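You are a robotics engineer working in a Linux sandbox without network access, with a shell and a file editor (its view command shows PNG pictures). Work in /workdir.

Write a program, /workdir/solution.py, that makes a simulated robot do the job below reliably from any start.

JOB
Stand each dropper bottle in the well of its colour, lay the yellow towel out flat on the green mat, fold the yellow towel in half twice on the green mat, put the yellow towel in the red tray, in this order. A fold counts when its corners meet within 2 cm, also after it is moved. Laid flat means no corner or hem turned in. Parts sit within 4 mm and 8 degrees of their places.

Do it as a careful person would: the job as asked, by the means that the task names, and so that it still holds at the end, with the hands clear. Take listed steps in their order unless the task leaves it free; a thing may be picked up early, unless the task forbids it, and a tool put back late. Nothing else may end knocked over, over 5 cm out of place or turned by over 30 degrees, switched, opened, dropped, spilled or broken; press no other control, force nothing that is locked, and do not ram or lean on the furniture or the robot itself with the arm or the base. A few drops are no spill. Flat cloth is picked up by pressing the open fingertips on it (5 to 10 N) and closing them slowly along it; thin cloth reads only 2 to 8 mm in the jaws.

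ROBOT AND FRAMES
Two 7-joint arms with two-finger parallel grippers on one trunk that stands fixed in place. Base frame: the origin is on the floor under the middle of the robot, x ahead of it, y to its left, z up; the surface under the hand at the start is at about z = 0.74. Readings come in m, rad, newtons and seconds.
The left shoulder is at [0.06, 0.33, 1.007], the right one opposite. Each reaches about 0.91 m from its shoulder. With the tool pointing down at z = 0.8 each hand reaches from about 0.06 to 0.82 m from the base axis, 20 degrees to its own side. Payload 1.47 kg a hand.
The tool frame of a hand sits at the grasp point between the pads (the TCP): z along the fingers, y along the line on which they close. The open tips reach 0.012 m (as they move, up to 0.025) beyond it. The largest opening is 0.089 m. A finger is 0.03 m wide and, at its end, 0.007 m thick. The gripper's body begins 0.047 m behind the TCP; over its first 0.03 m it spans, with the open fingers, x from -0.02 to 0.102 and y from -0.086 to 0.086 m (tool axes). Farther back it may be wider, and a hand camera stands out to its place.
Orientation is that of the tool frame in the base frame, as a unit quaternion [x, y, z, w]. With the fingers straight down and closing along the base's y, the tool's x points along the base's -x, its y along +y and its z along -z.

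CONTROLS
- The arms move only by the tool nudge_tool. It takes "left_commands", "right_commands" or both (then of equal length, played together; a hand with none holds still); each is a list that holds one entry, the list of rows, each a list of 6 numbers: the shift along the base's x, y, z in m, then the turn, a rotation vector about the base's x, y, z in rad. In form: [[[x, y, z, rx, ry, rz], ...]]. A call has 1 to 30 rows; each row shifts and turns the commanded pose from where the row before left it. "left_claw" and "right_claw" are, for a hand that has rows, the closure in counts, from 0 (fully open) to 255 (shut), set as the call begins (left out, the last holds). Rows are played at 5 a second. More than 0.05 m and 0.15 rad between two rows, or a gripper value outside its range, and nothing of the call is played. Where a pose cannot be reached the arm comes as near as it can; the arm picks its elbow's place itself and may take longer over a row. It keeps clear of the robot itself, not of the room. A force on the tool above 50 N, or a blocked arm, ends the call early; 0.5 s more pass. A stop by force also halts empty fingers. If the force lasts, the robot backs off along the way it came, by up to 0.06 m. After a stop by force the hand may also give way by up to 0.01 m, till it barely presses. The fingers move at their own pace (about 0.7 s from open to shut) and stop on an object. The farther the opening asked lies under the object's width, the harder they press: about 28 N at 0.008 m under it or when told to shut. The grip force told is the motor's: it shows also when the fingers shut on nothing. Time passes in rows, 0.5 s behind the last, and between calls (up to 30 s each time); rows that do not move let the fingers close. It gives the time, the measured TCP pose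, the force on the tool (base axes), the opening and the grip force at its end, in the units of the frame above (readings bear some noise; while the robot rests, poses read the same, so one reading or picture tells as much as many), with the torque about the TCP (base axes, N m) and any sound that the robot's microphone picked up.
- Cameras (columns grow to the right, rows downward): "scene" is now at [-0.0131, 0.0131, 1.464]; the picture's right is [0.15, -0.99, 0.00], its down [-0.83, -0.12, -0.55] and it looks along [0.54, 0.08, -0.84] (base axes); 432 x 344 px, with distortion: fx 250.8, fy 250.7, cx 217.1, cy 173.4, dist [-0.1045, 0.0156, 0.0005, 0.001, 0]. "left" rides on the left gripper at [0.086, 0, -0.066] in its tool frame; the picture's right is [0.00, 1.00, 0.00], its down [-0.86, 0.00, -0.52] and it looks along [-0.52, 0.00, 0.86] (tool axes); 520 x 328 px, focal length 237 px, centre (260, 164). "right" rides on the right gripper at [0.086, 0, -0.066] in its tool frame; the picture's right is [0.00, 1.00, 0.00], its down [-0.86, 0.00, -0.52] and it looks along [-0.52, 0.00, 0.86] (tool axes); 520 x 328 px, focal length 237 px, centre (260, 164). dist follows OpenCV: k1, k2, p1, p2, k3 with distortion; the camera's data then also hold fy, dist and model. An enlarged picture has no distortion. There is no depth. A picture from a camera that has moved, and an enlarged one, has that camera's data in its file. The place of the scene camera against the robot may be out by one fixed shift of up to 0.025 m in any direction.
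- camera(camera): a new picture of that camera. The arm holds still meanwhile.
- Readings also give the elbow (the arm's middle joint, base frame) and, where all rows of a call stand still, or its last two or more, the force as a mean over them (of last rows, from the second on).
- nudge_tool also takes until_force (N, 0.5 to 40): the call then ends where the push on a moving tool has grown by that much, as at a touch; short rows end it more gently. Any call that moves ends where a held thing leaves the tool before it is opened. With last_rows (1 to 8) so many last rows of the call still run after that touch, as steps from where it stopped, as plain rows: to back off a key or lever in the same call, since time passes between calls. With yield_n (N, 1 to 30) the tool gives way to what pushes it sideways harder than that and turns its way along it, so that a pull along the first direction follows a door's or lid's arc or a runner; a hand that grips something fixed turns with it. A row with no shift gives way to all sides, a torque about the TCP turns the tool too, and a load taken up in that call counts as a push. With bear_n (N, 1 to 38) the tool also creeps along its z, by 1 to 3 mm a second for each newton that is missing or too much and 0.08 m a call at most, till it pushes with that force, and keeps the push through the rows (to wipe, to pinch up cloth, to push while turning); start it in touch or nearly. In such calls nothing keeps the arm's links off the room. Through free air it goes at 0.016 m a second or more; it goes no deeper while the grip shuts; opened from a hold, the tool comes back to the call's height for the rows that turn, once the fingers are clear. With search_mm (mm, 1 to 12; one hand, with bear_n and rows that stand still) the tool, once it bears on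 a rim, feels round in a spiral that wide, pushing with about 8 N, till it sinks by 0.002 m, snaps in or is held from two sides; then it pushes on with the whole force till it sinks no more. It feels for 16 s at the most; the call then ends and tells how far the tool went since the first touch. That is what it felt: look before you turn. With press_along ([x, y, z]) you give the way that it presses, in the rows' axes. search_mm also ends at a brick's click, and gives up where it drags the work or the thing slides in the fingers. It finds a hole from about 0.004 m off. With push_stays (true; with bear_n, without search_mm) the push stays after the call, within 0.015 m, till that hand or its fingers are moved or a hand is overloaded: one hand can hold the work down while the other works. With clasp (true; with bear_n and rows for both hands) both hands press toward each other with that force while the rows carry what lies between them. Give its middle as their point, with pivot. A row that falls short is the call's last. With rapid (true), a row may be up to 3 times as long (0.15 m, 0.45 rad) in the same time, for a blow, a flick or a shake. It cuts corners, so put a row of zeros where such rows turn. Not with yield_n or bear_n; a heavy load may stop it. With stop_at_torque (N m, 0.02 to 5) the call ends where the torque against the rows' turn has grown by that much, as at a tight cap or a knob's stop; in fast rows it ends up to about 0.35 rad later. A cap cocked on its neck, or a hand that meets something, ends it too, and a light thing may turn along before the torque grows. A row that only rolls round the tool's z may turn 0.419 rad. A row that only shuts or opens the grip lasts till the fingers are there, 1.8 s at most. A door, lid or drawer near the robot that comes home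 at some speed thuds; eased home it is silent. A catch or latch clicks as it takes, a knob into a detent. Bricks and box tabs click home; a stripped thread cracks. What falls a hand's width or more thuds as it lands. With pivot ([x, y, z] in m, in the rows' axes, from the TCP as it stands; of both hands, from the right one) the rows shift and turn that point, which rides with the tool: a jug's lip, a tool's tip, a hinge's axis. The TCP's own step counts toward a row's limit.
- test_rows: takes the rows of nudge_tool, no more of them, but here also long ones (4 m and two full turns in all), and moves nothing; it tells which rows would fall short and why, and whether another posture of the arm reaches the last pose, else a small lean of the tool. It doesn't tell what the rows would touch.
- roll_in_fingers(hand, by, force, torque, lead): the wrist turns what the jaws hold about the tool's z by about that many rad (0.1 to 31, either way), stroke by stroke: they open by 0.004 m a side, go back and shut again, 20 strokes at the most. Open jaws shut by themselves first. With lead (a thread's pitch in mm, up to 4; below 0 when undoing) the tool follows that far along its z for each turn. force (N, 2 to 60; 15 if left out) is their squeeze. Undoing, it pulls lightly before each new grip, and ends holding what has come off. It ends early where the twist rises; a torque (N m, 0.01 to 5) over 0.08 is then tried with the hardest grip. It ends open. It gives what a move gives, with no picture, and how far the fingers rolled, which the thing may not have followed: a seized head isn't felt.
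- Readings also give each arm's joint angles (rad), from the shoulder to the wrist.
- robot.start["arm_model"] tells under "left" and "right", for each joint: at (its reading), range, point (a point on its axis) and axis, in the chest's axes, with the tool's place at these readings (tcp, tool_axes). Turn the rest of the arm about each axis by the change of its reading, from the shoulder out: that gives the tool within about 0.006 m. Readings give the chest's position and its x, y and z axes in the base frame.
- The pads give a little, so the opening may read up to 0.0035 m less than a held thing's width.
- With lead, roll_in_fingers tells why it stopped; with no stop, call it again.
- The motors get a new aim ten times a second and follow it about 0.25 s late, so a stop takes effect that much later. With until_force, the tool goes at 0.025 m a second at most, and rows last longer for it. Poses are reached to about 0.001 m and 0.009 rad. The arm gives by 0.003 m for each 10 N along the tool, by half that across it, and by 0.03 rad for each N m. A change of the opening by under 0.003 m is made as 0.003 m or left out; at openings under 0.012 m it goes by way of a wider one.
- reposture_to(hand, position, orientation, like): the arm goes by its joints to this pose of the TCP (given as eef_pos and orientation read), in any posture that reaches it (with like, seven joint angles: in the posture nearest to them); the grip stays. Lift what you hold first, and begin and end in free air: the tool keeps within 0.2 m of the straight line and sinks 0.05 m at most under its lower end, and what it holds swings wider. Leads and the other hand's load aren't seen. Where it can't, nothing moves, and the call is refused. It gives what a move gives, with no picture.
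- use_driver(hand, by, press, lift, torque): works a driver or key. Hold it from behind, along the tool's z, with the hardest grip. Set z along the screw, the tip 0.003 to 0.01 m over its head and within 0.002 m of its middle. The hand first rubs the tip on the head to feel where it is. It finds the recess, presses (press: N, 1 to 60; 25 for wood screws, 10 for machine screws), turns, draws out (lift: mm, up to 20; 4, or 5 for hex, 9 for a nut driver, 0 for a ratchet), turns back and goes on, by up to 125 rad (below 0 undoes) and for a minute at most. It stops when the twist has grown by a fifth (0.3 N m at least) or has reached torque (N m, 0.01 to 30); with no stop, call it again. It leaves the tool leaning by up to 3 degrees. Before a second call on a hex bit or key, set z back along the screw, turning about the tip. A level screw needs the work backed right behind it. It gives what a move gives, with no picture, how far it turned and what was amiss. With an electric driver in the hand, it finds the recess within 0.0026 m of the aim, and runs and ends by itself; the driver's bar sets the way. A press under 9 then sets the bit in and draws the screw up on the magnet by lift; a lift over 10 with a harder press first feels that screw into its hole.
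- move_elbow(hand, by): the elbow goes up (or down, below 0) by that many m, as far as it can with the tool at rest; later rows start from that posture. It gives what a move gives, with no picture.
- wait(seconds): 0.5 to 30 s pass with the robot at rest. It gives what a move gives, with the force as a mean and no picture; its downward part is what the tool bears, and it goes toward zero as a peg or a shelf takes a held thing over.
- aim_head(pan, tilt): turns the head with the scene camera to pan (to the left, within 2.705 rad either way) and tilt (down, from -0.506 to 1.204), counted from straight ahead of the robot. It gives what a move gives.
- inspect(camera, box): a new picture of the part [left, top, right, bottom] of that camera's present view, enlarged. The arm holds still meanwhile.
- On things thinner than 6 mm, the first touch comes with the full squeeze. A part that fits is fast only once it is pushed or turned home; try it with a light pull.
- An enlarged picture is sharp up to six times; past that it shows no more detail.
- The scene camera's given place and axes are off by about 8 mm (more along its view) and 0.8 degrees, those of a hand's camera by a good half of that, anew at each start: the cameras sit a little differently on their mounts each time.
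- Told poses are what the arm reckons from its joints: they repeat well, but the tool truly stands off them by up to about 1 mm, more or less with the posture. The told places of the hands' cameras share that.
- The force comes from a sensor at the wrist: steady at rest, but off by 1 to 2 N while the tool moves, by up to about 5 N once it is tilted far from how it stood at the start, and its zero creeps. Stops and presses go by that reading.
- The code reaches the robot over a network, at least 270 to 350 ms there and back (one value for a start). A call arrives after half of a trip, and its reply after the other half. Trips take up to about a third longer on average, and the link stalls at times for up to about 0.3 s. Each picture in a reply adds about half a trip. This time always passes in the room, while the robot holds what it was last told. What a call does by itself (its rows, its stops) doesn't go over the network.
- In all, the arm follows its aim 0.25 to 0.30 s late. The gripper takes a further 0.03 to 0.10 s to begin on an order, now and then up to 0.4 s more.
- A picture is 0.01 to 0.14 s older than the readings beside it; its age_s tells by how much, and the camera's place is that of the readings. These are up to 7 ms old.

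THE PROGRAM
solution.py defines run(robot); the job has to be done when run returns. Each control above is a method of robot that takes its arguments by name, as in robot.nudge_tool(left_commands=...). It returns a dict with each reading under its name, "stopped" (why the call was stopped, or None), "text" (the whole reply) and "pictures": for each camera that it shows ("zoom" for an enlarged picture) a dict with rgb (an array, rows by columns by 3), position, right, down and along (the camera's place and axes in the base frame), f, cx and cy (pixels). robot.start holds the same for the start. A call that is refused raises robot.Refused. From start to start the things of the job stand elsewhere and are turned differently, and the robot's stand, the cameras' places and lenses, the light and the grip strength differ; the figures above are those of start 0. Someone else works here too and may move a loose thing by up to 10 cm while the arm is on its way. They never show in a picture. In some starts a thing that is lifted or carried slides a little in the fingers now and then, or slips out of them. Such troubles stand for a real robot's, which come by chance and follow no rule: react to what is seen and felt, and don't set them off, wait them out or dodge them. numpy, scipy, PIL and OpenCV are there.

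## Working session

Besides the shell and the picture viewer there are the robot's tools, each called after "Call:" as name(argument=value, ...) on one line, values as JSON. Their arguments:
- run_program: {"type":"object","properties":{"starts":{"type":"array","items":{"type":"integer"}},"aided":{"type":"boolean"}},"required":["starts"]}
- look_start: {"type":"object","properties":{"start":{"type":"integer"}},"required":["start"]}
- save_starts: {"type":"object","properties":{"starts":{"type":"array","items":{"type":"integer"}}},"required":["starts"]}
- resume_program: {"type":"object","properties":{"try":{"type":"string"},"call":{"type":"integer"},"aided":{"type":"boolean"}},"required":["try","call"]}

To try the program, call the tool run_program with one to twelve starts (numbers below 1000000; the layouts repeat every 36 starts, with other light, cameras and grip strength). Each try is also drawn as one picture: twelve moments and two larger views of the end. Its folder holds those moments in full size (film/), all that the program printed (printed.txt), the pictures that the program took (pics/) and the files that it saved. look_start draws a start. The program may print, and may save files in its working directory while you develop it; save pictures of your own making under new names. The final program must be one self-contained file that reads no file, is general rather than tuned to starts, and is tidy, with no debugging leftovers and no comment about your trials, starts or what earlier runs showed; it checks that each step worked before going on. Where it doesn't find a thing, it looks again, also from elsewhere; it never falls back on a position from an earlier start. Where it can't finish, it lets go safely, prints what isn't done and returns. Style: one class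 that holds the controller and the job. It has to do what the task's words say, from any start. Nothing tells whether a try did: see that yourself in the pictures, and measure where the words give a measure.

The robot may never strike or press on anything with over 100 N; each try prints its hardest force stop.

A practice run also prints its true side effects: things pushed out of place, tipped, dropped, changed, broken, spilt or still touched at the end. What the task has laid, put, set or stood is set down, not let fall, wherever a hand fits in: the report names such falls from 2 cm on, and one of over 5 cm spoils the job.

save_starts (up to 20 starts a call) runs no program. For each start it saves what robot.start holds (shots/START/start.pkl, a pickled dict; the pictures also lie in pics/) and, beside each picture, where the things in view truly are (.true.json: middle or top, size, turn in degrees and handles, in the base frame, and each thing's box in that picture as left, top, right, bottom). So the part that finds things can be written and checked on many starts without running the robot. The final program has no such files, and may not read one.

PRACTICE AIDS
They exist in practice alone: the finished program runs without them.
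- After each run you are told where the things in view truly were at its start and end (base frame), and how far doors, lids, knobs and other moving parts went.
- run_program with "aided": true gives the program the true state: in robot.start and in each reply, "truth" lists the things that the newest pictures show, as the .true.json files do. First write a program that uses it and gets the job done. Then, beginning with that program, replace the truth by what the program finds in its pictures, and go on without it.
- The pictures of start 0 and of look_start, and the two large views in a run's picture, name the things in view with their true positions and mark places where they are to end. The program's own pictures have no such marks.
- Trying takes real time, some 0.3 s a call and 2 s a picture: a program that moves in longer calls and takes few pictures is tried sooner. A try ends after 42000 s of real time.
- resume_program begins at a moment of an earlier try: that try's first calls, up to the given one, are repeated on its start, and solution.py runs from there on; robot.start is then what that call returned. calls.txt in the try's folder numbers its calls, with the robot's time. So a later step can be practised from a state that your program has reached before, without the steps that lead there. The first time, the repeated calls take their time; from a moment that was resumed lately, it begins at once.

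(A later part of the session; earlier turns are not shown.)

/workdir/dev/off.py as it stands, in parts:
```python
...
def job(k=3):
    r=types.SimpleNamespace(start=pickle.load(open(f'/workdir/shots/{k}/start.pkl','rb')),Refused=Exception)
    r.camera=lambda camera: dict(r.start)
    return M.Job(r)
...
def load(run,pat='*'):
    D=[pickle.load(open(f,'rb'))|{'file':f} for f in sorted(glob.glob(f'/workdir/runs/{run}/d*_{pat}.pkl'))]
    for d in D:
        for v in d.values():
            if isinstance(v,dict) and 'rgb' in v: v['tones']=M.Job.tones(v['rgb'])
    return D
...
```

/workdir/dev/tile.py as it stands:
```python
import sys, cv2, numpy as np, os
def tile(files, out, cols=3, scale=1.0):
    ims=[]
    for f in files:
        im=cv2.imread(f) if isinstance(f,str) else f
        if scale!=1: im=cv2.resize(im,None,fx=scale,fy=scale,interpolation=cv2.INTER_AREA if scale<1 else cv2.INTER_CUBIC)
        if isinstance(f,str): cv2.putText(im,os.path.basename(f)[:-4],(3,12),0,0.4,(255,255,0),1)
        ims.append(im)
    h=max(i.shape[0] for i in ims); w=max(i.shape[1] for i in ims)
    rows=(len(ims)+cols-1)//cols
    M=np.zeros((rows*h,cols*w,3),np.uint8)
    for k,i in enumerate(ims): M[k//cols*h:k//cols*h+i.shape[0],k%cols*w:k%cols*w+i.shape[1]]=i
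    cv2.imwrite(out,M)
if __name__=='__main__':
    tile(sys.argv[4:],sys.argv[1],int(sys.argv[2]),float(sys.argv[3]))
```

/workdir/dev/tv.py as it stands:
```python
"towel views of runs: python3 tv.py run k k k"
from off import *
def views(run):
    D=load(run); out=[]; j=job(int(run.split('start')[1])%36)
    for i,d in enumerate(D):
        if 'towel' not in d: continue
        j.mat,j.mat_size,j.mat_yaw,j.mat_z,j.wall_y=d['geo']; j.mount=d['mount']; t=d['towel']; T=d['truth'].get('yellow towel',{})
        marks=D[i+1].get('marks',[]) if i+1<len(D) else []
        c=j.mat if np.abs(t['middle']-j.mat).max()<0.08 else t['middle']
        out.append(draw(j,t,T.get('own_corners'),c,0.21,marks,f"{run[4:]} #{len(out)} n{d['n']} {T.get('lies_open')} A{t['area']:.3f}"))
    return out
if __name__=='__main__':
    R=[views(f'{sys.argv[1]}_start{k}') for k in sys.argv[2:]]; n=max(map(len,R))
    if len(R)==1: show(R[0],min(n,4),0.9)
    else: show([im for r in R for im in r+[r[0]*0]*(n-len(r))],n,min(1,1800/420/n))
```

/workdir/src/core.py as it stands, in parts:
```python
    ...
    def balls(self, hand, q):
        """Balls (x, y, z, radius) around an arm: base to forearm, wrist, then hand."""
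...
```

```bash
cd /workdir/dev; python3 - <<'E'
import re
s=open('tv.py').read()
s=s.replace("marks=D[i+1].get('marks',[]) if i+1<len(D) else []","marks=next((e['marks'] for e in D[i+1:i+3] if 'marks' in e),[])")
open('tv.py','w').write(s)
E
python3 tv.py 026 2; cp v.png m0.png; python3 tv.py 026 7; cp v.png m1.png; python3 tv.py 026 10; cp v.png m2.png; cd ..; for k in 7 10; do echo "== $k"; cut -c1-200 runs/026_start$k/log.txt | grep -v "plan FAILED"; done
```

```text
== 7
[30 t=62 r=173] survey True [0.66002946 0.07485501]
[33 t=71 r=194] tray True [ 0.81748633 -0.27889279] 0.11379200478771805 [0.823, -0.279, 0.744] -83.0
[36 t=74 r=205] seen area 0.0232
    towel [[0.474, -0.314, 0.741], [0.545, -0.3, 0.741], [0.596, -0.176, 0.741], [0.468, -0.229, 0.742]] open 0.26 top 0.788 
[39 t=80 r=218] pair ('d', 4) ('a', 1) apart 0.089 way 1.0
[46 t=104 r=440] pinch l10/8 r11/24 l9/8 r12/8 => {'l': 0.0055, 'r': 0.0055}
[49 t=112 r=561] taut | l [0.805, 0.158, 1.053] F[-0.6, -0.9, 0.6] w0.0027 | r [0.807, -0.025, 1.054] F[-0.3, 1.8, -1.0] w0.0035
[50 t=116 r=636] laid | l [0.583, 0.156, 0.773] F[-1.5, -0.4, 5.4] w0.0023 | r [0.581, -0.017, 0.774] F[-0.8, 0.5, 0.4] w0.0031
[63 t=137 r=771] seen area 0.0289
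    towel [[0.515, -0.041, 0.744], [0.635, -0.01, 0.75], [0.762, 0.136, 0.743], [0.57, 0.173, 0.743]] open 0.33 top 0.795 
[66 t=143 r=793] pair ('a', 0) ('c', 64) apart 0.250 way -1.0
[73 t=173 r=903] pinch l10/13 r11/-3 => {'l': 0.0023, 'r': 0.0031}
[76 t=180 r=984] taut | l [0.46, 0.213, 1.056] F[-0.3, -2.1, 0.0] w0.0023 | r [0.46, -0.072, 1.057] F[0.3, 2.7, -0.4] w0.0027
[77 t=185 r=1040] laid | l [0.738, 0.214, 0.771] F[0.0, -1.4, 0.5] w0.0023 | r [0.733, -0.066, 0.772] F[0.5, 1.9, 0.7] w0.0027
   (83 nudge_tool) left hand out of reach, approached as far as the arm can: row 3 (row 3: the arm is stretched; short by 0.001 m and 0.0 rad)
[90 t=207 r=1182] seen area 0.0402
    towel [[0.785, -0.093, 0.743], [0.658, 0.098, 0.743], [0.755, 0.265, 0.774], [0.585, 0.081, 0.743]] open 0.46 top 0.774 
[93 t=214 r=1196] pair ('d', 10) ('a', 1) apart 0.258 way 1.0
[100 t=238 r=1339] pinch l10/10 r10/-24 l10/11 r10/-11 => {'l': 0.0023, 'r': 0.0023}
[103 t=246 r=1412] taut | l [0.806, 0.194, 1.054] F[-0.7, -0.3, 0.7] w0.0023 | r [0.801, -0.044, 1.055] F[-0.3, 1.4, -0.5] w0.0023
[104 t=250 r=1459] laid | l [0.582, 0.19, 0.771] F[-0.2, -0.3, 0.6] w0.0023 | r [0.578, -0.035, 0.774] F[-0.6, 0.8, 1.7] w0.0023
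[118 t=271 r=1672] seen area 0.0698
    towel [[0.548, -0.054, 0.743], [0.745, -0.051, 0.755], [0.794, 0.223, 0.743], [0.498, 0.201, 0.743]] open 0.79 top 0.768 
[121 t=277 r=1695] pair ('c', 1) ('d', 1) apart 0.296 way 1.0
[127 t=301 r=1830] pinch l9/3 r10/16 => {'l': 0.0027, 'r': 0.0066}
   (128 nudge_tool) stopped in row 4 (right hand): the held thing left the tool; the commanded pose is now the measured one
[137 t=316 r=1923] seen area 0.0636
    towel [[0.523, -0.043, 0.758], [0.763, -0.02, 0.755], [0.794, 0.194, 0.743], [0.525, 0.224, 0.743]] open 0.71 top 0.785 
[140 t=322 r=1937] pair ('a', 4) ('b', 12) apart 0.245 way -1.0
[147 t=344 r=2057] pinch l9/25 r9/7 l10/7 r10/8 => {'l': 0.0023, 'r': 0.0043}
[150 t=352 r=2156] taut | l [0.459, 0.18, 1.06] F[-0.2, -1.6, 0.4] w0.0023 | r [0.453, -0.039, 1.059] F[0.0, 1.9, 0.1] w0.0039
[151 t=356 r=2202] laid | l [0.737, 0.178, 0.774] F[0.0, 0.4, 0.8] w0.0023 | r [0.733, -0.036, 0.774] F[0.4, -0.1, 1.2] w0.0039
   (157 nudge_tool) left hand out of reach, approached as far as the arm can: row 2 (row 2: the arm is stretched; short by 0.001 m and 0.0 rad)
[164 t=379 r=2339] seen area 0.0775
    towel [[0.774, -0.05, 0.749], [0.793, 0.165, 0.754], [0.512, 0.213, 0.743], [0.501, -0.082, 0.743]] open 0.87 top 0.767 
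[167 t=386 r=2358] pair ('d', 1) ('c', 2) apart 0.294 way 1.0
[174 t=411 r=2505] pinch l10/17 r10/7 l8/-8 r10/9 => {'l': 0.0043, 'r': 0.0074}
[177 t=418 r=2576] taut | l [0.805, 0.212, 1.053] F[-0.9, -0.7, 0.4] w0.0023 | r [0.804, -0.069, 1.052] F[-0.1, 1.6, -0.4] w0.0023
[178 t=423 r=2625] laid | l [0.583, 0.21, 0.771] F[-0.3, 0.4, 0.6] w0.0023 | r [0.582, -0.059, 0.772] F[-0.6, 0.2, 2.9] w0.0023
[191 t=443 r=2754] seen area 0.0759
    towel [[0.803, -0.069, 0.754], [0.794, 0.21, 0.756], [0.51, 0.21, 0.743], [0.556, -0.066, 0.743]] open 0.85 top 0.766 
== 10
[31 t=58 r=169] survey True [0.50989507 0.02570472]
[34 t=64 r=184] tray True [ 0.66426526 -0.30609799] -0.13040341383043846 [0.664, -0.307, 0.744] -97.0
[37 t=67 r=194] seen area 0.0158
    towel [[0.319, -0.329, 0.742], [0.388, -0.326, 0.741], [0.434, -0.228, 0.741], [0.316, -0.225, 0.752]] open 0.19 top 0.812 
   plan {'right': (15, 2.31, False), 'left': (24, 3.06, True)} cpu 0.8
[40 t=72 r=215] pair ('a', 3) ('c', 87) apart 0.183 way -1.0
   (42 reposture_to) REFUSED it found no way there; nothing moved
[48 t=105 r=536] pinch l8/25 r6/-20 l8/16 r8/-16 => {'l': 0.0053, 'r': 0.0032}
[51 t=112 r=650] taut | l [0.308, 0.103, 1.06] F[-2.4, -3.4, 0.0] w0.0053 | r [0.321, -0.055, 1.057] F[0.8, 4.4, -0.1] w0.0028
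[52 t=117 r=719] laid | l [0.577, 0.101, 0.776] F[-1.2, -2.0, 2.2] w0.0053 | r [0.588, -0.05, 0.772] F[0.8, 2.8, 4.3] w0.0028
[66 t=138 r=860] seen area 0.0364
    towel [[0.638, -0.104, 0.743], [0.402, 0.05, 0.743], [0.526, 0.063, 0.759], [0.499, 0.002, 0.746]] open 0.41 top 0.787 
[69 t=143 r=875] pair ('a', 3) ('b', 1) apart 0.280 way 1.0
[76 t=172 r=1053] pinch l10/-4 r10/-7 => {'l': 0.0024, 'r': 0.0032}
[79 t=179 r=1125] taut | l [0.703, 0.154, 1.055] F[-1.0, -1.5, -0.1] w0.0024 | r [0.702, -0.105, 1.056] F[-0.4, 1.5, -0.2] w0.0032
[80 t=183 r=1172] laid | l [0.432, 0.151, 0.771] F[0.1, 0.0, 2.0] w0.0024 | r [0.432, -0.099, 0.771] F[-1.5, 0.1, 3.7] w0.0032
[94 t=204 r=1290] seen area 0.0722
    towel [[0.394, -0.112, 0.743], [0.439, 0.148, 0.745], [0.66, 0.158, 0.743], [0.637, -0.136, 0.743]] open 0.82 top 0.771 
[97 t=209 r=1303] pair ('d', 2) ('c', 3) apart 0.292 way -1.0
[105 t=233 r=1437] pinch l11/14 r11/9 => {'l': 0.0028, 'r': 0.0024}
[108 t=240 r=1554] taut | l [0.32, 0.16, 1.056] F[-0.1, -1.7, 0.3] w0.0028 | r [0.32, -0.11, 1.057] F[0.1, 2.0, -0.2] w0.0024
[109 t=245 r=1663] laid | l [0.588, 0.158, 0.77] F[0.2, -0.3, 0.5] w0.0028 | r [0.588, -0.107, 0.77] F[1.0, 0.3, 2.1] w0.0024
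[123 t=267 r=1824] seen area 0.0804
    towel [[0.378, -0.122, 0.743], [0.393, 0.153, 0.743], [0.641, 0.172, 0.743], [0.642, -0.118, 0.743]] open 0.9 top 0.761 
[126 t=274 r=1846] pair ('a', 2) ('d', 14) apart 0.277 way 1.0
[134 t=298 r=1985] pinch l10/-8 r10/5 => {'l': 0.0028, 'r': 0.0063}
[137 t=305 r=2074] taut | l [0.704, 0.146, 1.057] F[-1.1, -2.4, 0.1] w0.0028 | r [0.704, -0.103, 1.061] F[0.0, 3.1, -0.6] w0.0021
[138 t=310 r=2130] laid | l [0.431, 0.145, 0.77] F[-0.2, -2.5, 2.4] w0.0028 | r [0.432, -0.099, 0.771] F[-0.4, 2.4, 0.6] w0.0021
   (147 nudge_tool) the left forearm leant on something, up to 18 N / stopped in row 2 (left hand): the arm was blocked (forearm on something outside); the commanded pose is now the measured one
   (148 nudge_tool) the left forearm leant on something, up to 9 N
[150 t=327 r=2245] seen area 0.0840
    towel [[0.359, 0.158, 0.743], [0.646, 0.138, 0.743], [0.639, -0.148, 0.743], [0.357, -0.111, 0.743]] open 0.97 top 0.755 
   (151 nudge_tool) the left forearm leant on something, up to 19 N
   (153 nudge_tool) the left forearm leant on something, up to 18 N
[153 t=333 r=2261] pair ('c', 2) ('b', 5) apart 0.282 way -1.0
   (154 nudge_tool) the left forearm leant on something, up to 14 N
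   (155 reposture_to) the left forearm leant on something, up to 9 N
[160 t=357 r=2413] pinch l10/15 r10/10 => {'l': 0.0024, 'r': 0.0028}
[163 t=363 r=2479] taut | l [0.319, 0.162, 1.057] F[0.1, -1.6, -0.1] w0.0024 | r [0.319, -0.114, 1.057] F[0.0, 2.0, 0.3] w0.0028
[164 t=368 r=2522] laid | l [0.59, 0.16, 0.771] F[1.2, -1.3, 2.0] w0.0024 | r [0.589, -0.109, 0.77] F[0.4, 0.6, 1.5] w0.0028
[178 t=390 r=2656] seen area 0.0759
    towel [[0.364, 0.176, 0.743], [0.601, 0.175, 0.744], [0.591, -0.11, 0.743], [0.364, -0.109, 0.743]] open 0.85 top 0.766 
[181 t=396 r=2670] pair ('b', 11) ('a', 1) apart 0.244 way 1.0
[187 t=417 r=2775] pinch l8/8 r11/14 => {'l': 0.0035, 'r': 0.0028}
[190 t=424 r=2853] taut | l [0.705, 0.135, 1.057] F[-1.1, -2.2, -0.1] w0.0035 | r [0.706, -0.095, 1.061] F[-0.4, 2.9, -0.2] w0.0028
[191 t=429 r=2920] laid | l [0.433, 0.133, 0.77] F[0.2, -0.8, 0.7] w0.0035 | r [0.431, -0.093, 0.774] F[-0.2, 0.5, 0.0] w0.0028
[205 t=451 r=3115] seen area 0.0773
    towel [[0.36, -0.107, 0.744], [0.359, 0.127, 0.747], [0.63, 0.122, 0.743], [0.65, -0.106, 0.743]] open 0.86 top 0.768 
```

View /workdir/dev/m0.png

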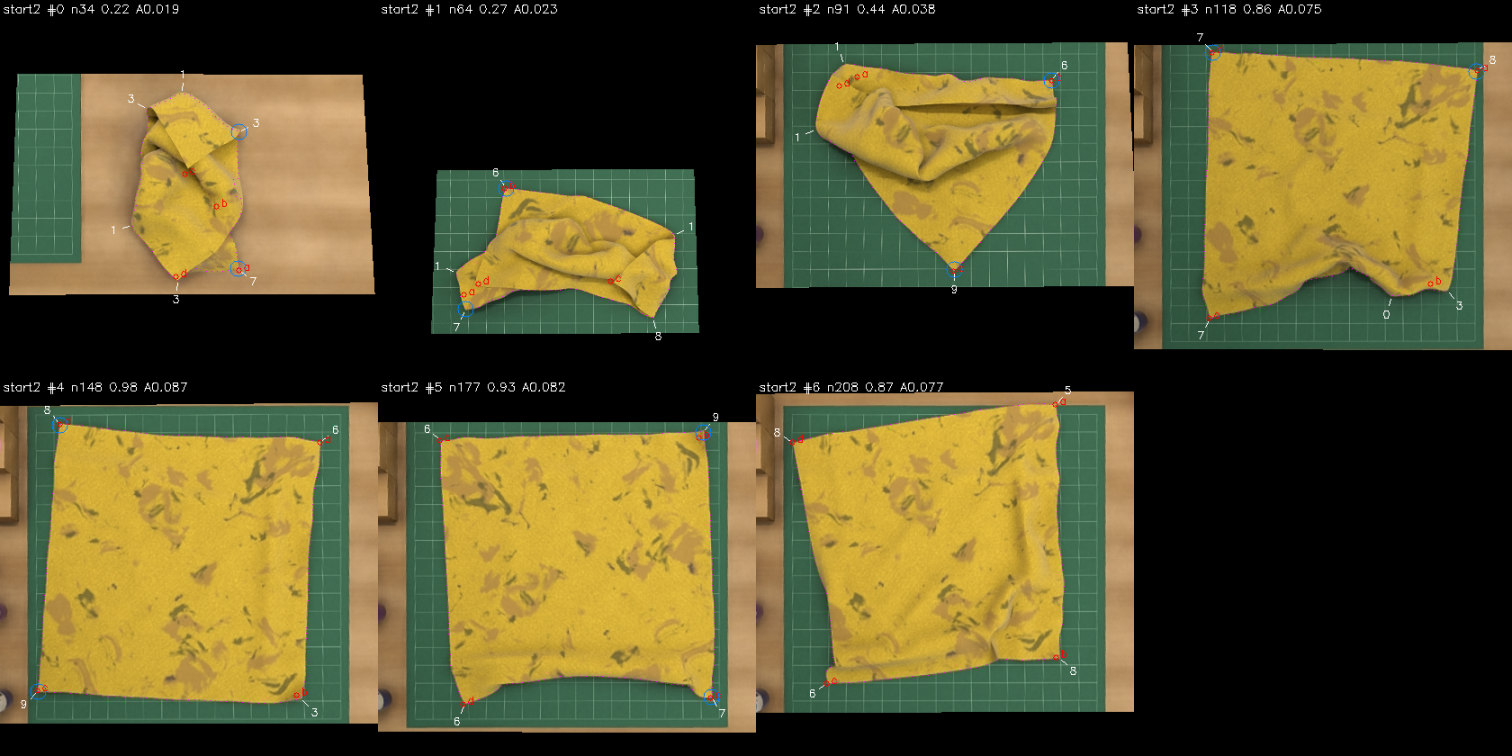

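View /workdir/dev/m1.png

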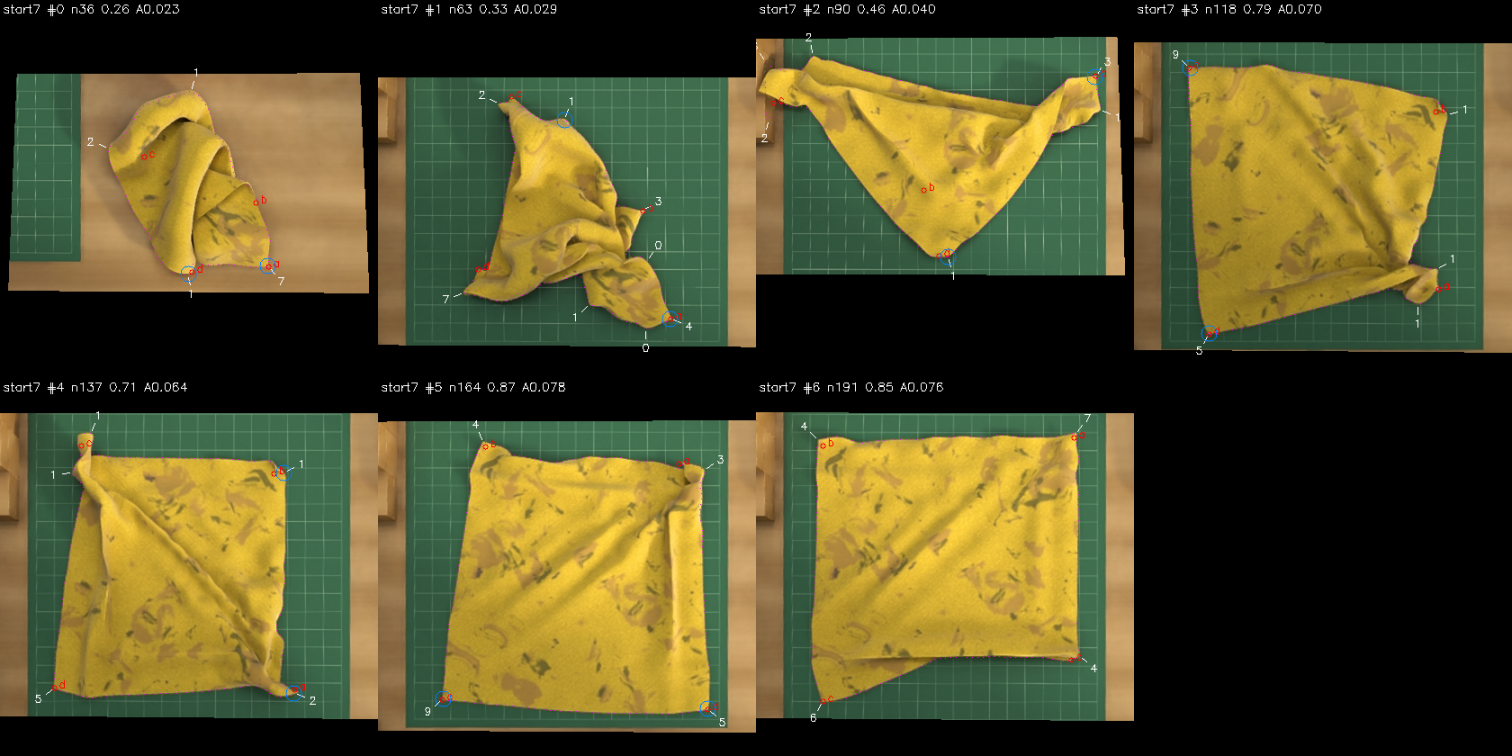

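View /workdir/dev/m2.png

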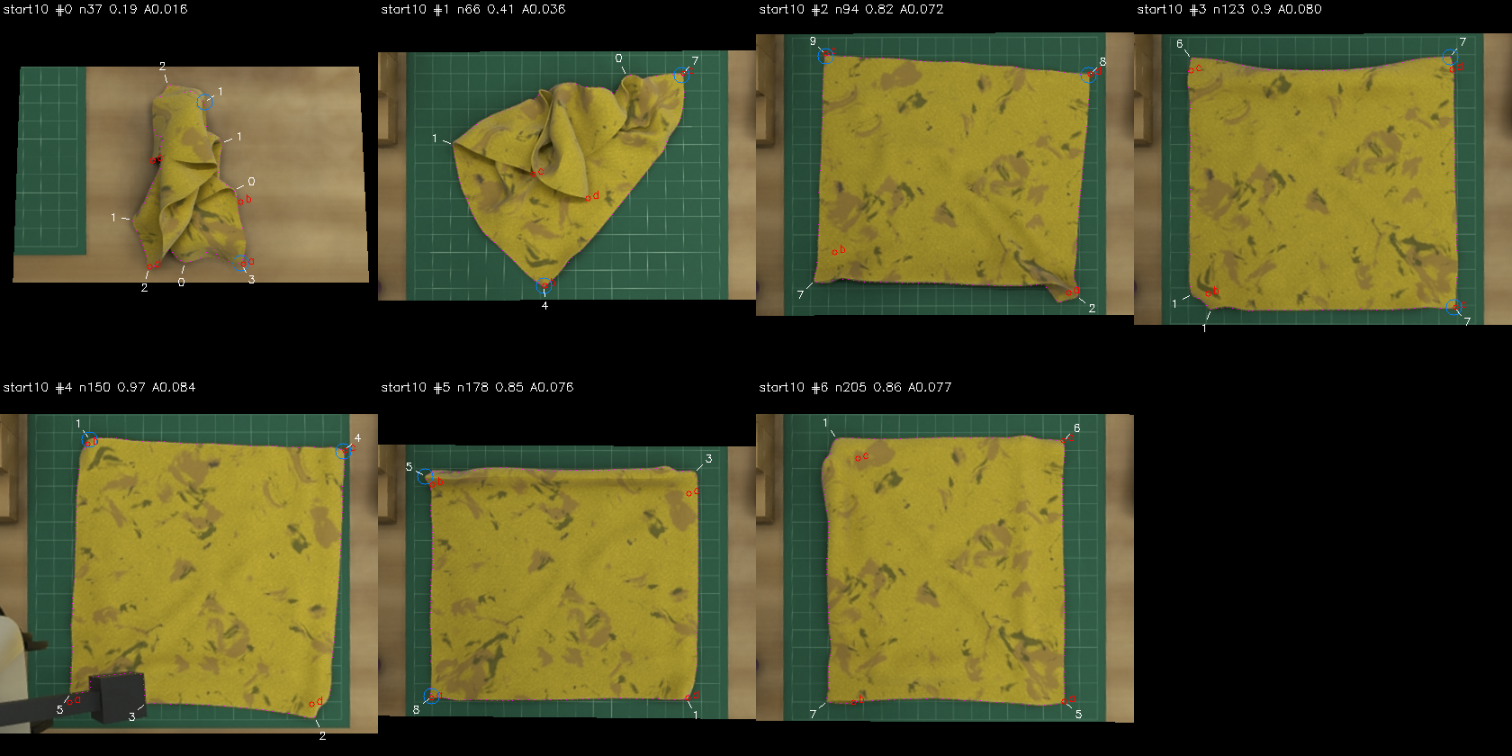

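```bash
cd /workdir/dev; python3 tv.py 026 12 14; cp v.png m0.png; python3 tv.py 026 16 17 4; cp v.png m1.png; cd ..; for k in 12 14 16 17; do echo "== $k"; cut -c1-170 runs/026_start$k/log.txt | grep -v "plan FAILED" | grep -v "laid\|  towel \[" | sed 's/F\[[^]]*\]//g'; done
```

```text
== 12
[30 t=53 r=155] survey True [0.50977772 0.02491905]
[34 t=60 r=173] tray True [ 0.70237769 -0.31288098] 0.3217505061777093 [0.701, -0.312, 0.744] -72.0
[37 t=63 r=182] seen area 0.0157
[40 t=68 r=203] pair ('d', 9) ('c', 86) apart 0.194 way 1.0
[50 t=100 r=434] pinch l9/30 r8/-25 l9/31 r11/-5 l10/10 r8/-12 => {'l': 0.0085, 'r': 0.0075}
[53 t=107 r=565] taut | l [0.703, 0.098, 1.057]  w0.004 | r [0.696, -0.052, 1.057]  w0.004
[66 t=127 r=778] seen area 0.0294
[69 t=132 r=791] pair ('a', 6) ('b', 2) apart 0.187 way -1.0
[78 t=160 r=934] pinch l9/11 r11/30 l10/13 r10/12 => {'l': 0.004, 'r': 0.004}
[81 t=166 r=1002] taut | l [0.32, 0.108, 1.054]  w0.0023 | r [0.315, -0.064, 1.057]  w0.004
[95 t=189 r=1160] seen area 0.0488
[98 t=194 r=1173] pair ('d', 1) ('a', 0) apart 0.230 way 1.0
[106 t=220 r=1356] pinch l10/-27 r9/-15 l11/-13 r9/-17 => {'l': 0.0108, 'r': 0.0075}
[109 t=227 r=1452] taut | l [0.705, 0.133, 1.055]  w0.0029 | r [0.706, -0.089, 1.059]  w0.004
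[123 t=251 r=1730] seen area 0.0607
[126 t=256 r=1742] pair ('c', 2) ('d', 0) apart 0.288 way -1.0
[133 t=280 r=1900] pinch l8/0 r9/13 => {'l': 0.004, 'r': 0.0036}
[136 t=288 r=1979] taut | l [0.321, 0.161, 1.054]  w0.0023 | r [0.32, -0.112, 1.056]  w0.0029
[150 t=311 r=2164] seen area 0.0760
[153 t=317 r=2178] pair ('b', 2) ('a', 1) apart 0.291 way 1.0
[159 t=338 r=2334] pinch l10/13 r10/4 => {'l': 0.0088, 'r': 0.0036}
[162 t=345 r=2418] taut | l [0.704, 0.161, 1.054]  w0.0032 | r [0.703, -0.114, 1.055]  w0.0023
[176 t=369 r=2569] seen area 0.0779
[179 t=375 r=2582] pair ('c', 3) ('d', 2) apart 0.294 way -1.0
[186 t=397 r=2694] pinch l10/16 r10/13 => {'l': 0.0032, 'r': 0.0023}
[189 t=404 r=2768] taut | l [0.32, 0.162, 1.055]  w0.0029 | r [0.32, -0.114, 1.055]  w0.0023
[203 t=429 r=2957] seen area 0.0793
== 14
[32 t=56 r=167] survey True [0.4091331  0.02482514]
[35 t=61 r=181] tray True [ 0.57300861 -0.30480576] -0.24135549853310165 [0.573, -0.305, 0.744] -104.0
[38 t=64 r=191] seen area 0.0149
[41 t=69 r=203] pair ('d', 12) ('c', 70) apart 0.205 way 1.0
[49 t=93 r=474] pinch l7/20 r3/-29 l9/-5 r8/-29 l10/-4 r9/-16 => {'l': 0.0039, 'r': 0.0027}
[52 t=100 r=587] taut | l [0.607, 0.105, 1.063]  w0.0039 | r [0.606, -0.058, 1.059]  w0.0021
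[66 t=123 r=797] seen area 0.0298
[69 t=129 r=810] pair ('b', 2) ('c', 15) apart 0.221 way -1.0
[78 t=154 r=978] pinch l10/-21 r10/13 l9/-3 r9/11 => {'l': 0.006, 'r': 0.0024}
[81 t=162 r=1077] taut | l [0.32, 0.14, 1.057]  w0.0027 | r [0.319, -0.1, 1.06]  w0.0024
[97 t=189 r=1236] seen area 0.0520
[100 t=195 r=1251] pair ('a', 23) ('b', 2) apart 0.253 way 1.0
[108 t=219 r=1400] pinch l10/18 r11/12 l10/2 r11/13 => {'l': 0.0033, 'r': 0.0072}
[111 t=226 r=1508] taut | l [0.608, 0.132, 1.061]  w0.0033 | r [0.609, -0.095, 1.061]  w0.0036
[125 t=250 r=1764] seen area 0.0650
[128 t=256 r=1778] pair ('d', 2) ('a', 13) apart 0.288 way -1.0
[135 t=278 r=1934] pinch l12/-11 r10/12 => {'l': 0.0063, 'r': 0.0024}
[138 t=285 r=1993] taut | l [0.321, 0.15, 1.059]  w0.0024 | r [0.318, -0.107, 1.062]  w0.0024
[152 t=310 r=2195] seen area 0.0702
[155 t=316 r=2209] pair ('c', 12) ('b', 42) apart 0.294 way 1.0
[162 t=339 r=2414] pinch l7/26 r9/26 l9/-3 r10/6 => {'l': 0.0045, 'r': 0.0063}
[165 t=346 r=2490] taut | l [0.609, 0.162, 1.058]  w0.0045 | r [0.609, -0.113, 1.058]  w0.0024
[179 t=371 r=2660] seen area 0.0639
[182 t=376 r=2674] pair ('d', 0) ('a', 2) apart 0.292 way -1.0
[188 t=399 r=2797] pinch l9/13 r11/-15 => {'l': 0.0027, 'r': 0.0027}
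[191 t=404 r=2861] taut | l [0.32, 0.158, 1.058]  w0.0024 | r [0.32, -0.11, 1.058]  w0.0027
[205 t=429 r=3083] seen area 0.0573
== 16
[28 t=58 r=159] survey True [0.61101431 0.07591852]
[32 t=66 r=181] tray True [ 0.77139117 -0.25760507] 0.18919901990152657 [0.769, -0.259, 0.744] -79.0
[35 t=69 r=192] seen area 0.0217
   plan {'right': (23, 0.99, True), 'left': (21, 3.2, True)} cpu 2.5
[38 t=75 r=208] pair ('c', 57) ('d', 3) apart 0.171 way 1.0
[45 t=97 r=353] pinch l9/-2 r10/-13 => {'l': 0.0038, 'r': 0.0038}
[48 t=104 r=480] taut | l [0.796, 0.158, 1.051]  w0.0035 | r [0.799, -0.026, 1.055]  w0.0035
[62 t=129 r=694] seen area 0.0327
   plan {'left': (3, 3.16, True), 'right': (25, 1.77, True)} cpu 2.4
[65 t=135 r=711] pair ('a', 2) ('b', 1) apart 0.183 way -1.0
[71 t=163 r=843] pinch l9/5 r10/-4 => {'l': 0.0028, 'r': 0.0073}
[74 t=171 r=922] taut | l [0.411, 0.188, 1.057]  w0.0028 | r [0.405, -0.043, 1.059]  w0.0024
[88 t=198 r=1087] seen area 0.0624
[91 t=204 r=1100] pair ('b', 2) ('c', 30) apart 0.260 way 1.0
[97 t=225 r=1219] pinch l10/-7 r9/-7 => {'l': 0.0024, 'r': 0.0035}
[100 t=233 r=1295] taut | l [0.796, 0.202, 1.053]  w0.0021 | r [0.801, -0.07, 1.055]  w0.0028
[114 t=258 r=1474] seen area 0.0736
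[117 t=264 r=1497] pair ('a', 1) ('b', 2) apart 0.291 way 1.0
[125 t=290 r=1740] pinch l9/-8 r10/22 l10/-8 r9/-9 => {'l': 0.0049, 'r': 0.0059}
[128 t=297 r=1826] taut | l [0.796, 0.2, 1.054]  w0.0028 | r [0.798, -0.071, 1.054]  w0.0028
[143 t=322 r=2022] seen area 0.0733
[146 t=330 r=2041] pair ('b', 2) ('c', 25) apart 0.273 way 1.0
[154 t=351 r=2178] pinch l12/-19 r11/-19 l9/10 r9/13 => {'l': 0.0073, 'r': 0.0038}
[157 t=358 r=2242] taut | l [0.798, 0.194, 1.054]  w0.0032 | r [0.795, -0.047, 1.061]  w0.0038
[172 t=381 r=2453] seen area 0.0734
[175 t=387 r=2466] pair ('a', 1) ('b', 25) apart 0.264 way 1.0
[181 t=407 r=2558] pinch l10/5 r9/6 => {'l': 0.0021, 'r': 0.0035}
[184 t=414 r=2636] taut | l [0.798, 0.195, 1.053]  w0.0021 | r [0.799, -0.063, 1.055]  w0.0032
[198 t=439 r=2825] seen area 0.0778
== 17
[32 t=60 r=176] survey True [0.65919058 0.02298746]
[35 t=67 r=195] tray True [ 0.84219061 -0.30901254] 0.0 [0.844, -0.307, 0.744] -90.0
[38 t=71 r=206] seen area 0.0191
[41 t=76 r=217] pair ('c', 83) ('d', 19) apart 0.179 way -1.0
[48 t=96 r=383] pinch l10/-0 r9/-24 l10/1 r10/-10 => {'l': 0.0044, 'r': 0.0051}
[51 t=103 r=529] taut | l [0.466, 0.098, 1.062]  w0.0027 | r [0.459, -0.071, 1.061]  w0.0041
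   (58 nudge_tool) left hand out of reach, approached as far as the arm can: row 3 (row 3: the arm is stretched; short by 0.002 m and 0.0 rad)
[66 t=130 r=756] seen area 0.0356
[69 t=137 r=771] pair ('a', 4) ('b', 2) apart 0.204 way 1.0
[77 t=163 r=915] pinch l9/-16 r10/2 => {'l': 0.0044, 'r': 0.0024}
[80 t=170 r=998] taut | l [0.805, 0.132, 1.056]  w0.0024 | r [0.803, -0.092, 1.053]  w0.0024
[95 t=196 r=1176] seen area 0.0420
[98 t=202 r=1190] pair ('c', 4) ('a', 2) apart 0.270 way -1.0
[107 t=229 r=1347] pinch l11/13 r11/18 l10/17 r10/1 l10/-2 r10/1 => {'l': 0.0065, 'r': 0.0024}
[110 t=238 r=1447] taut | l [0.459, 0.178, 1.057]  w0.0041 | r [0.458, -0.138, 1.061]  w0.0024
[124 t=262 r=1736] seen area 0.0277
[127 t=268 r=1748] pair ('c', 4) ('d', 3) apart 0.285 way 1.0
[136 t=293 r=1952] pinch l11/12 r9/-34 l10/15 r10/-19 l11/14 r10/-5 => {'l': 0.0051, 'r': 0.0037}
[139 t=300 r=2039] taut | l [0.804, 0.158, 1.055]  w0.0041 | r [0.804, -0.112, 1.051]  w0.0031
[154 t=326 r=2231] seen area 0.0353
[157 t=331 r=2245] pair ('a', 26) ('d', 14) apart 0.226 way 1.0
[166 t=358 r=2457] pinch l10/20 r11/11 l10/14 r9/14 => {'l': 0.0044, 'r': 0.0065}
[169 t=367 r=2561] taut | l [0.804, 0.133, 1.052]  w0.0031 | r [0.809, -0.105, 1.058]  w0.0037
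[184 t=392 r=2738] seen area 0.0658
```

View /workdir/dev/m0.png

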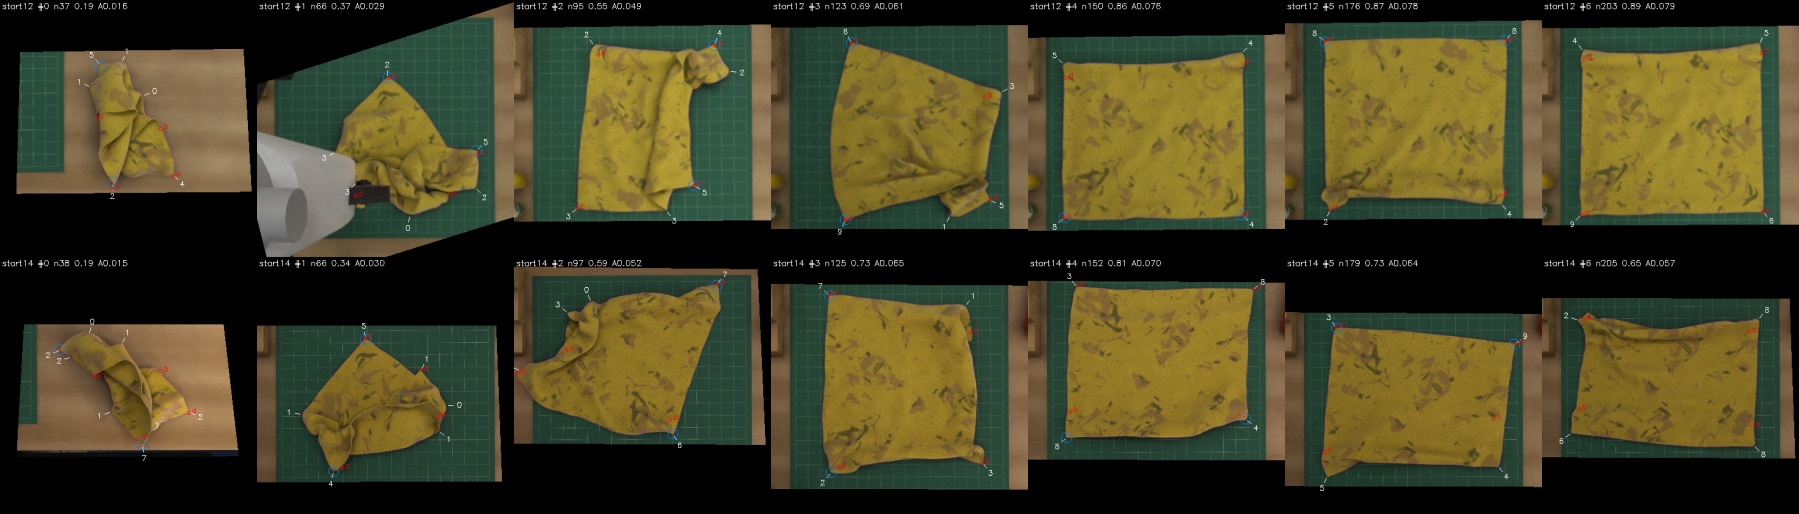

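View /workdir/dev/m1.png

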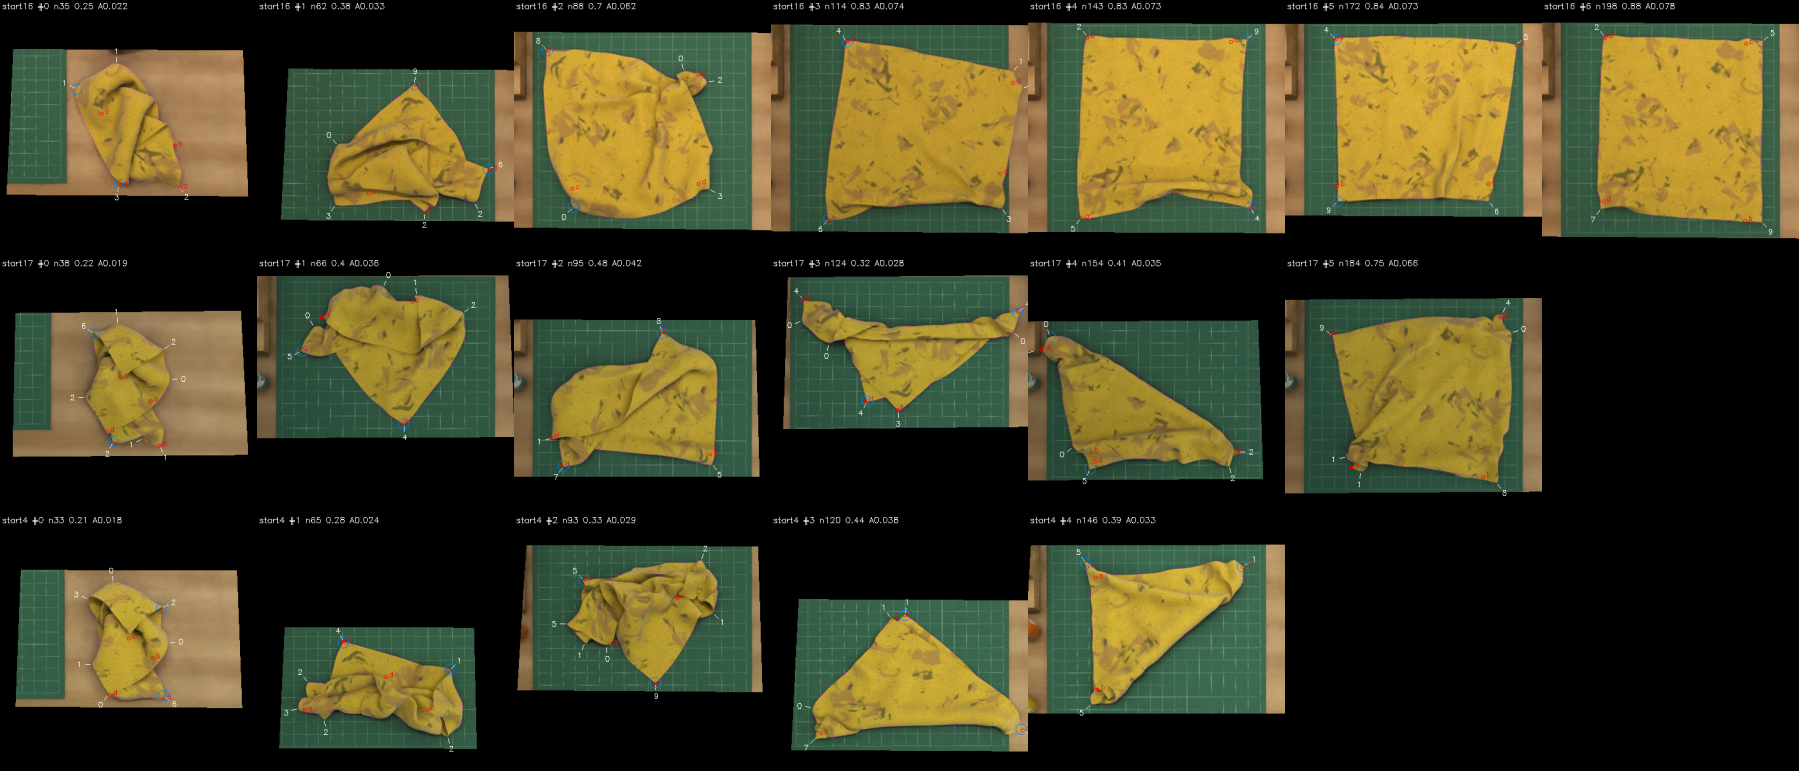

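```bash
cd /workdir
ls runs/026_start10 | head -50 | tr '\n' ' '; sed -n 143,150p runs/026_start10/calls.txt | cut -c1-300; grep -n "leant\|blocked" runs/026_*/log.txt | cut -c1-200; sed -n 36,43p runs/026_start18/calls.txt | cut -c1-300; cat dev/fake.py | head -70
```

```text
calls.txt d001_towel.pkl d002_stereo.pkl d003_marks.pkl d004_towel.pkl d005_stereo.pkl d006_marks.pkl d007_towel.pkl d008_stereo.pkl d009_marks.pkl d010_towel.pkl d011_stereo.pkl d012_marks.pkl d013_towel.pkl d014_stereo.pkl d015_marks.pkl d016_towel.pkl d017_stereo.pkl d018_marks.pkl d019_towel.pkl d020_stereo.pkl film film.png log.txt pics printed.txt solution.py 143 319.0 s nudge_tool
144 320.5 s nudge_tool
145 322.0 s nudge_tool
146 323.2 s nudge_tool
147 327.1 s nudge_tool
148 327.4 s camera
149 328.0 s inspect
150 330.6 s nudge_tool
runs/026_start10/log.txt:34:   (147 nudge_tool) the left forearm leant on something, up to 18 N / stopped in row 2 (left hand): the arm was blocked (forearm on something outside); the commanded pose i
runs/026_start10/log.txt:36:   (148 nudge_tool) the left forearm leant on something, up to 9 N
runs/026_start10/log.txt:39:   (151 nudge_tool) the left forearm leant on something, up to 19 N
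runs/026_start10/log.txt:40:   (153 nudge_tool) the left forearm leant on something, up to 18 N
runs/026_start10/log.txt:43:   (154 nudge_tool) the left forearm leant on something, up to 14 N
runs/026_start10/log.txt:44:   (155 reposture_to) the left forearm leant on something, up to 9 N
runs/026_start18/log.txt:3:   (41 nudge_tool) the left forearm leant on something, up to 20 N / stopped in row 4 (left hand): the arm was blocked (forearm on something outside); the commanded pose is 
36 68.4 s inspect
37 72.6 s nudge_tool
38 72.9 s camera
39 76.7 s nudge_tool
40 77.0 s camera
41 79.9 s nudge_tool
42 83.3 s reposture_to
43 85.0 s nudge_tool
from off import *
import time
def fake(mx,my,k=3):
    j=job(k); j.mat=np.array([mx,my]); j.mat_size=np.array([.36,.36]); j.mat_yaw=0.; j.wall_y=my+0.475; j.state=dict(j.state)
    j.boxes=[(np.array([*(j.mat+[0.05,0.19]),0.7]),np.array([*(j.mat+[0.19,0.36]),0.86]))]
    for h,p,sw in (('left',[0.33,0.3,1.08],0.7),('right',[0.33,-0.4,1.08],0.0)):
        put(j,h,j.frame(p),sw)
    return j
def put(j,h,pose,sw):
    seed=np.array([-1.4*np.sign(sw),-0.6,1.4*np.sign(sw),1.9,0,1.3,0])
    q,m=j.inverse(h,seed[None],pose[None],sw,rounds=30); setq(j,h,q[0])
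def setq(j,h,q):
    T=j.forward(h,q[None])[2][0]
    j.state[h+'_joint angles']=list(q); j.state[h+'_eef_pos']=list(T[:3,3]); j.state[h+'_orientation']=list(M.Rotation.from_matrix(T[:3,:3]).as_quat())
```

```bash
cd /workdir/dev; cat > t.py <<'E'
from off import *
from fake import *
for run,k in (('026_start10',10),('026_start18',18)):
    D=load(run)
    for d in D:
        if (k==10 and d['n'] in (150,)) or (k==18 and 36<=d['n']<=50):
            j=job(k); st=d['state']; q=np.array(st['left_joint angles']); b=j.balls('left',q[None])[0]
            print(d['file'][-20:],d['n'],q,st['left_eef_pos'],st['left_elbow'],'wall',d.get('geo',[0]*5)[4],d['mat'][1]+0.475)
            print(np.round(b[:12],3).tolist())
import glob
for r in sorted(glob.glob('../runs/026*')):
    D=[d for d in load(r.split('/')[-1],'towel')[:1]]
    if D: print(r,D[0]['geo'][4]-D[0]['mat'][1])
E
python3 t.py; ls ../runs/026_start10/film; cat ../runs/026_start10/printed.txt | head
```

```text
art10/d013_towel.pkl 150 [-1.726  0.276  2.258  2.459 -0.29   0.887 -0.763] [0.3954, 0.143, 0.89] [0.0931, 0.383, 1.2981] wall 0.49870471857569193 0.5007047185756918
[[0.06, 0.33, 0.807, 0.065], [0.06, 0.33, 0.907, 0.065], [0.06, 0.33, 1.007, 0.065], [0.006, 0.322, 1.007, 0.06], [0.076, 0.357, 1.152, 0.06], [0.093, 0.384, 1.298, 0.06], [0.134, 0.45, 1.281, 0.062], [0.212, 0.376, 1.298, 0.062], [0.241, 0.279, 1.245, 0.055], [0.32, 0.262, 1.188, 0.045], [0.376, 0.232, 1.138, 0.05], [0.339, 0.192, 1.137, 0.05]]
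tart18/d002_zoom.pkl 36 [-2.21  -1.257  1.953  1.14   0.475  0.997  1.148] [0.7742, 0.2116, 0.8777] [0.2689, 0.131, 1.079] wall 0 0.49951296765423814
[[0.06, 0.33, 0.807, 0.065], [0.06, 0.33, 0.907, 0.065], [0.06, 0.33, 1.007, 0.065], [0.016, 0.297, 1.007, 0.06], [0.164, 0.23, 1.043, 0.06], [0.269, 0.131, 1.079, 0.06], [0.279, 0.167, 1.15, 0.062], [0.36, 0.094, 1.147, 0.062], [0.451, 0.079, 1.079, 0.055], [0.54, 0.121, 1.085, 0.045], [0.619, 0.141, 1.078, 0.05], [0.617, 0.096, 1.046, 0.05]]
tart18/d003_zoom.pkl 44 [-1.19  -0.639  1.358  2.534  0.949  0.719 -0.531] [0.4743, 0.2751, 0.8686] [0.0459, 0.157, 1.2488] wall 0 0.49951296765423814
[[0.06, 0.33, 0.807, 0.065], [0.06, 0.33, 0.907, 0.065], [0.06, 0.33, 1.007, 0.065], [0.009, 0.351, 1.007, 0.06], [0.053, 0.244, 1.128, 0.06], [0.046, 0.157, 1.249, 0.06], [0.054, 0.222, 1.296, 0.062], [0.157, 0.188, 1.282, 0.062], [0.225, 0.178, 1.191, 0.055], [0.272, 0.243, 1.134, 0.045], [0.323, 0.282, 1.085, 0.05], [0.35, 0.235, 1.091, 0.05]]
tart18/d004_fail.pkl 45 [-1.19  -0.639  1.358  2.534  0.949  0.719 -0.531] [0.4743, 0.2751, 0.8686] [0.0459, 0.157, 1.2488] wall 0 0.49951296765423814
[[0.06, 0.33, 0.807, 0.065], [0.06, 0.33, 0.907, 0.065], [0.06, 0.33, 1.007, 0.065], [0.009, 0.351, 1.007, 0.06], [0.053, 0.244, 1.128, 0.06], [0.046, 0.157, 1.249, 0.06], [0.054, 0.222, 1.296, 0.062], [0.157, 0.188, 1.282, 0.062], [0.225, 0.178, 1.191, 0.055], [0.272, 0.243, 1.134, 0.045], [0.323, 0.282, 1.085, 0.05], [0.35, 0.235, 1.091, 0.05]]
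../runs/026_start10 0.4730000000000002
../runs/026_start12 0.4730000000000002
../runs/026_start14 0.4710000000000002
../runs/026_start16 0.4730000000000002
../runs/026_start17 0.4730000000000002
../runs/026_start2 0.4730000000000002
../runs/026_start4 0.4730000000000002
../runs/026_start7 0.4730000000000002
00_0s.png
01_27s.png
02_48s.png
03_70s.png
04_105s.png
05_124s.png
06_160s.png
07_193s.png
08_247s.png
09_310s.png
10_368s.png
11_455s.png
```

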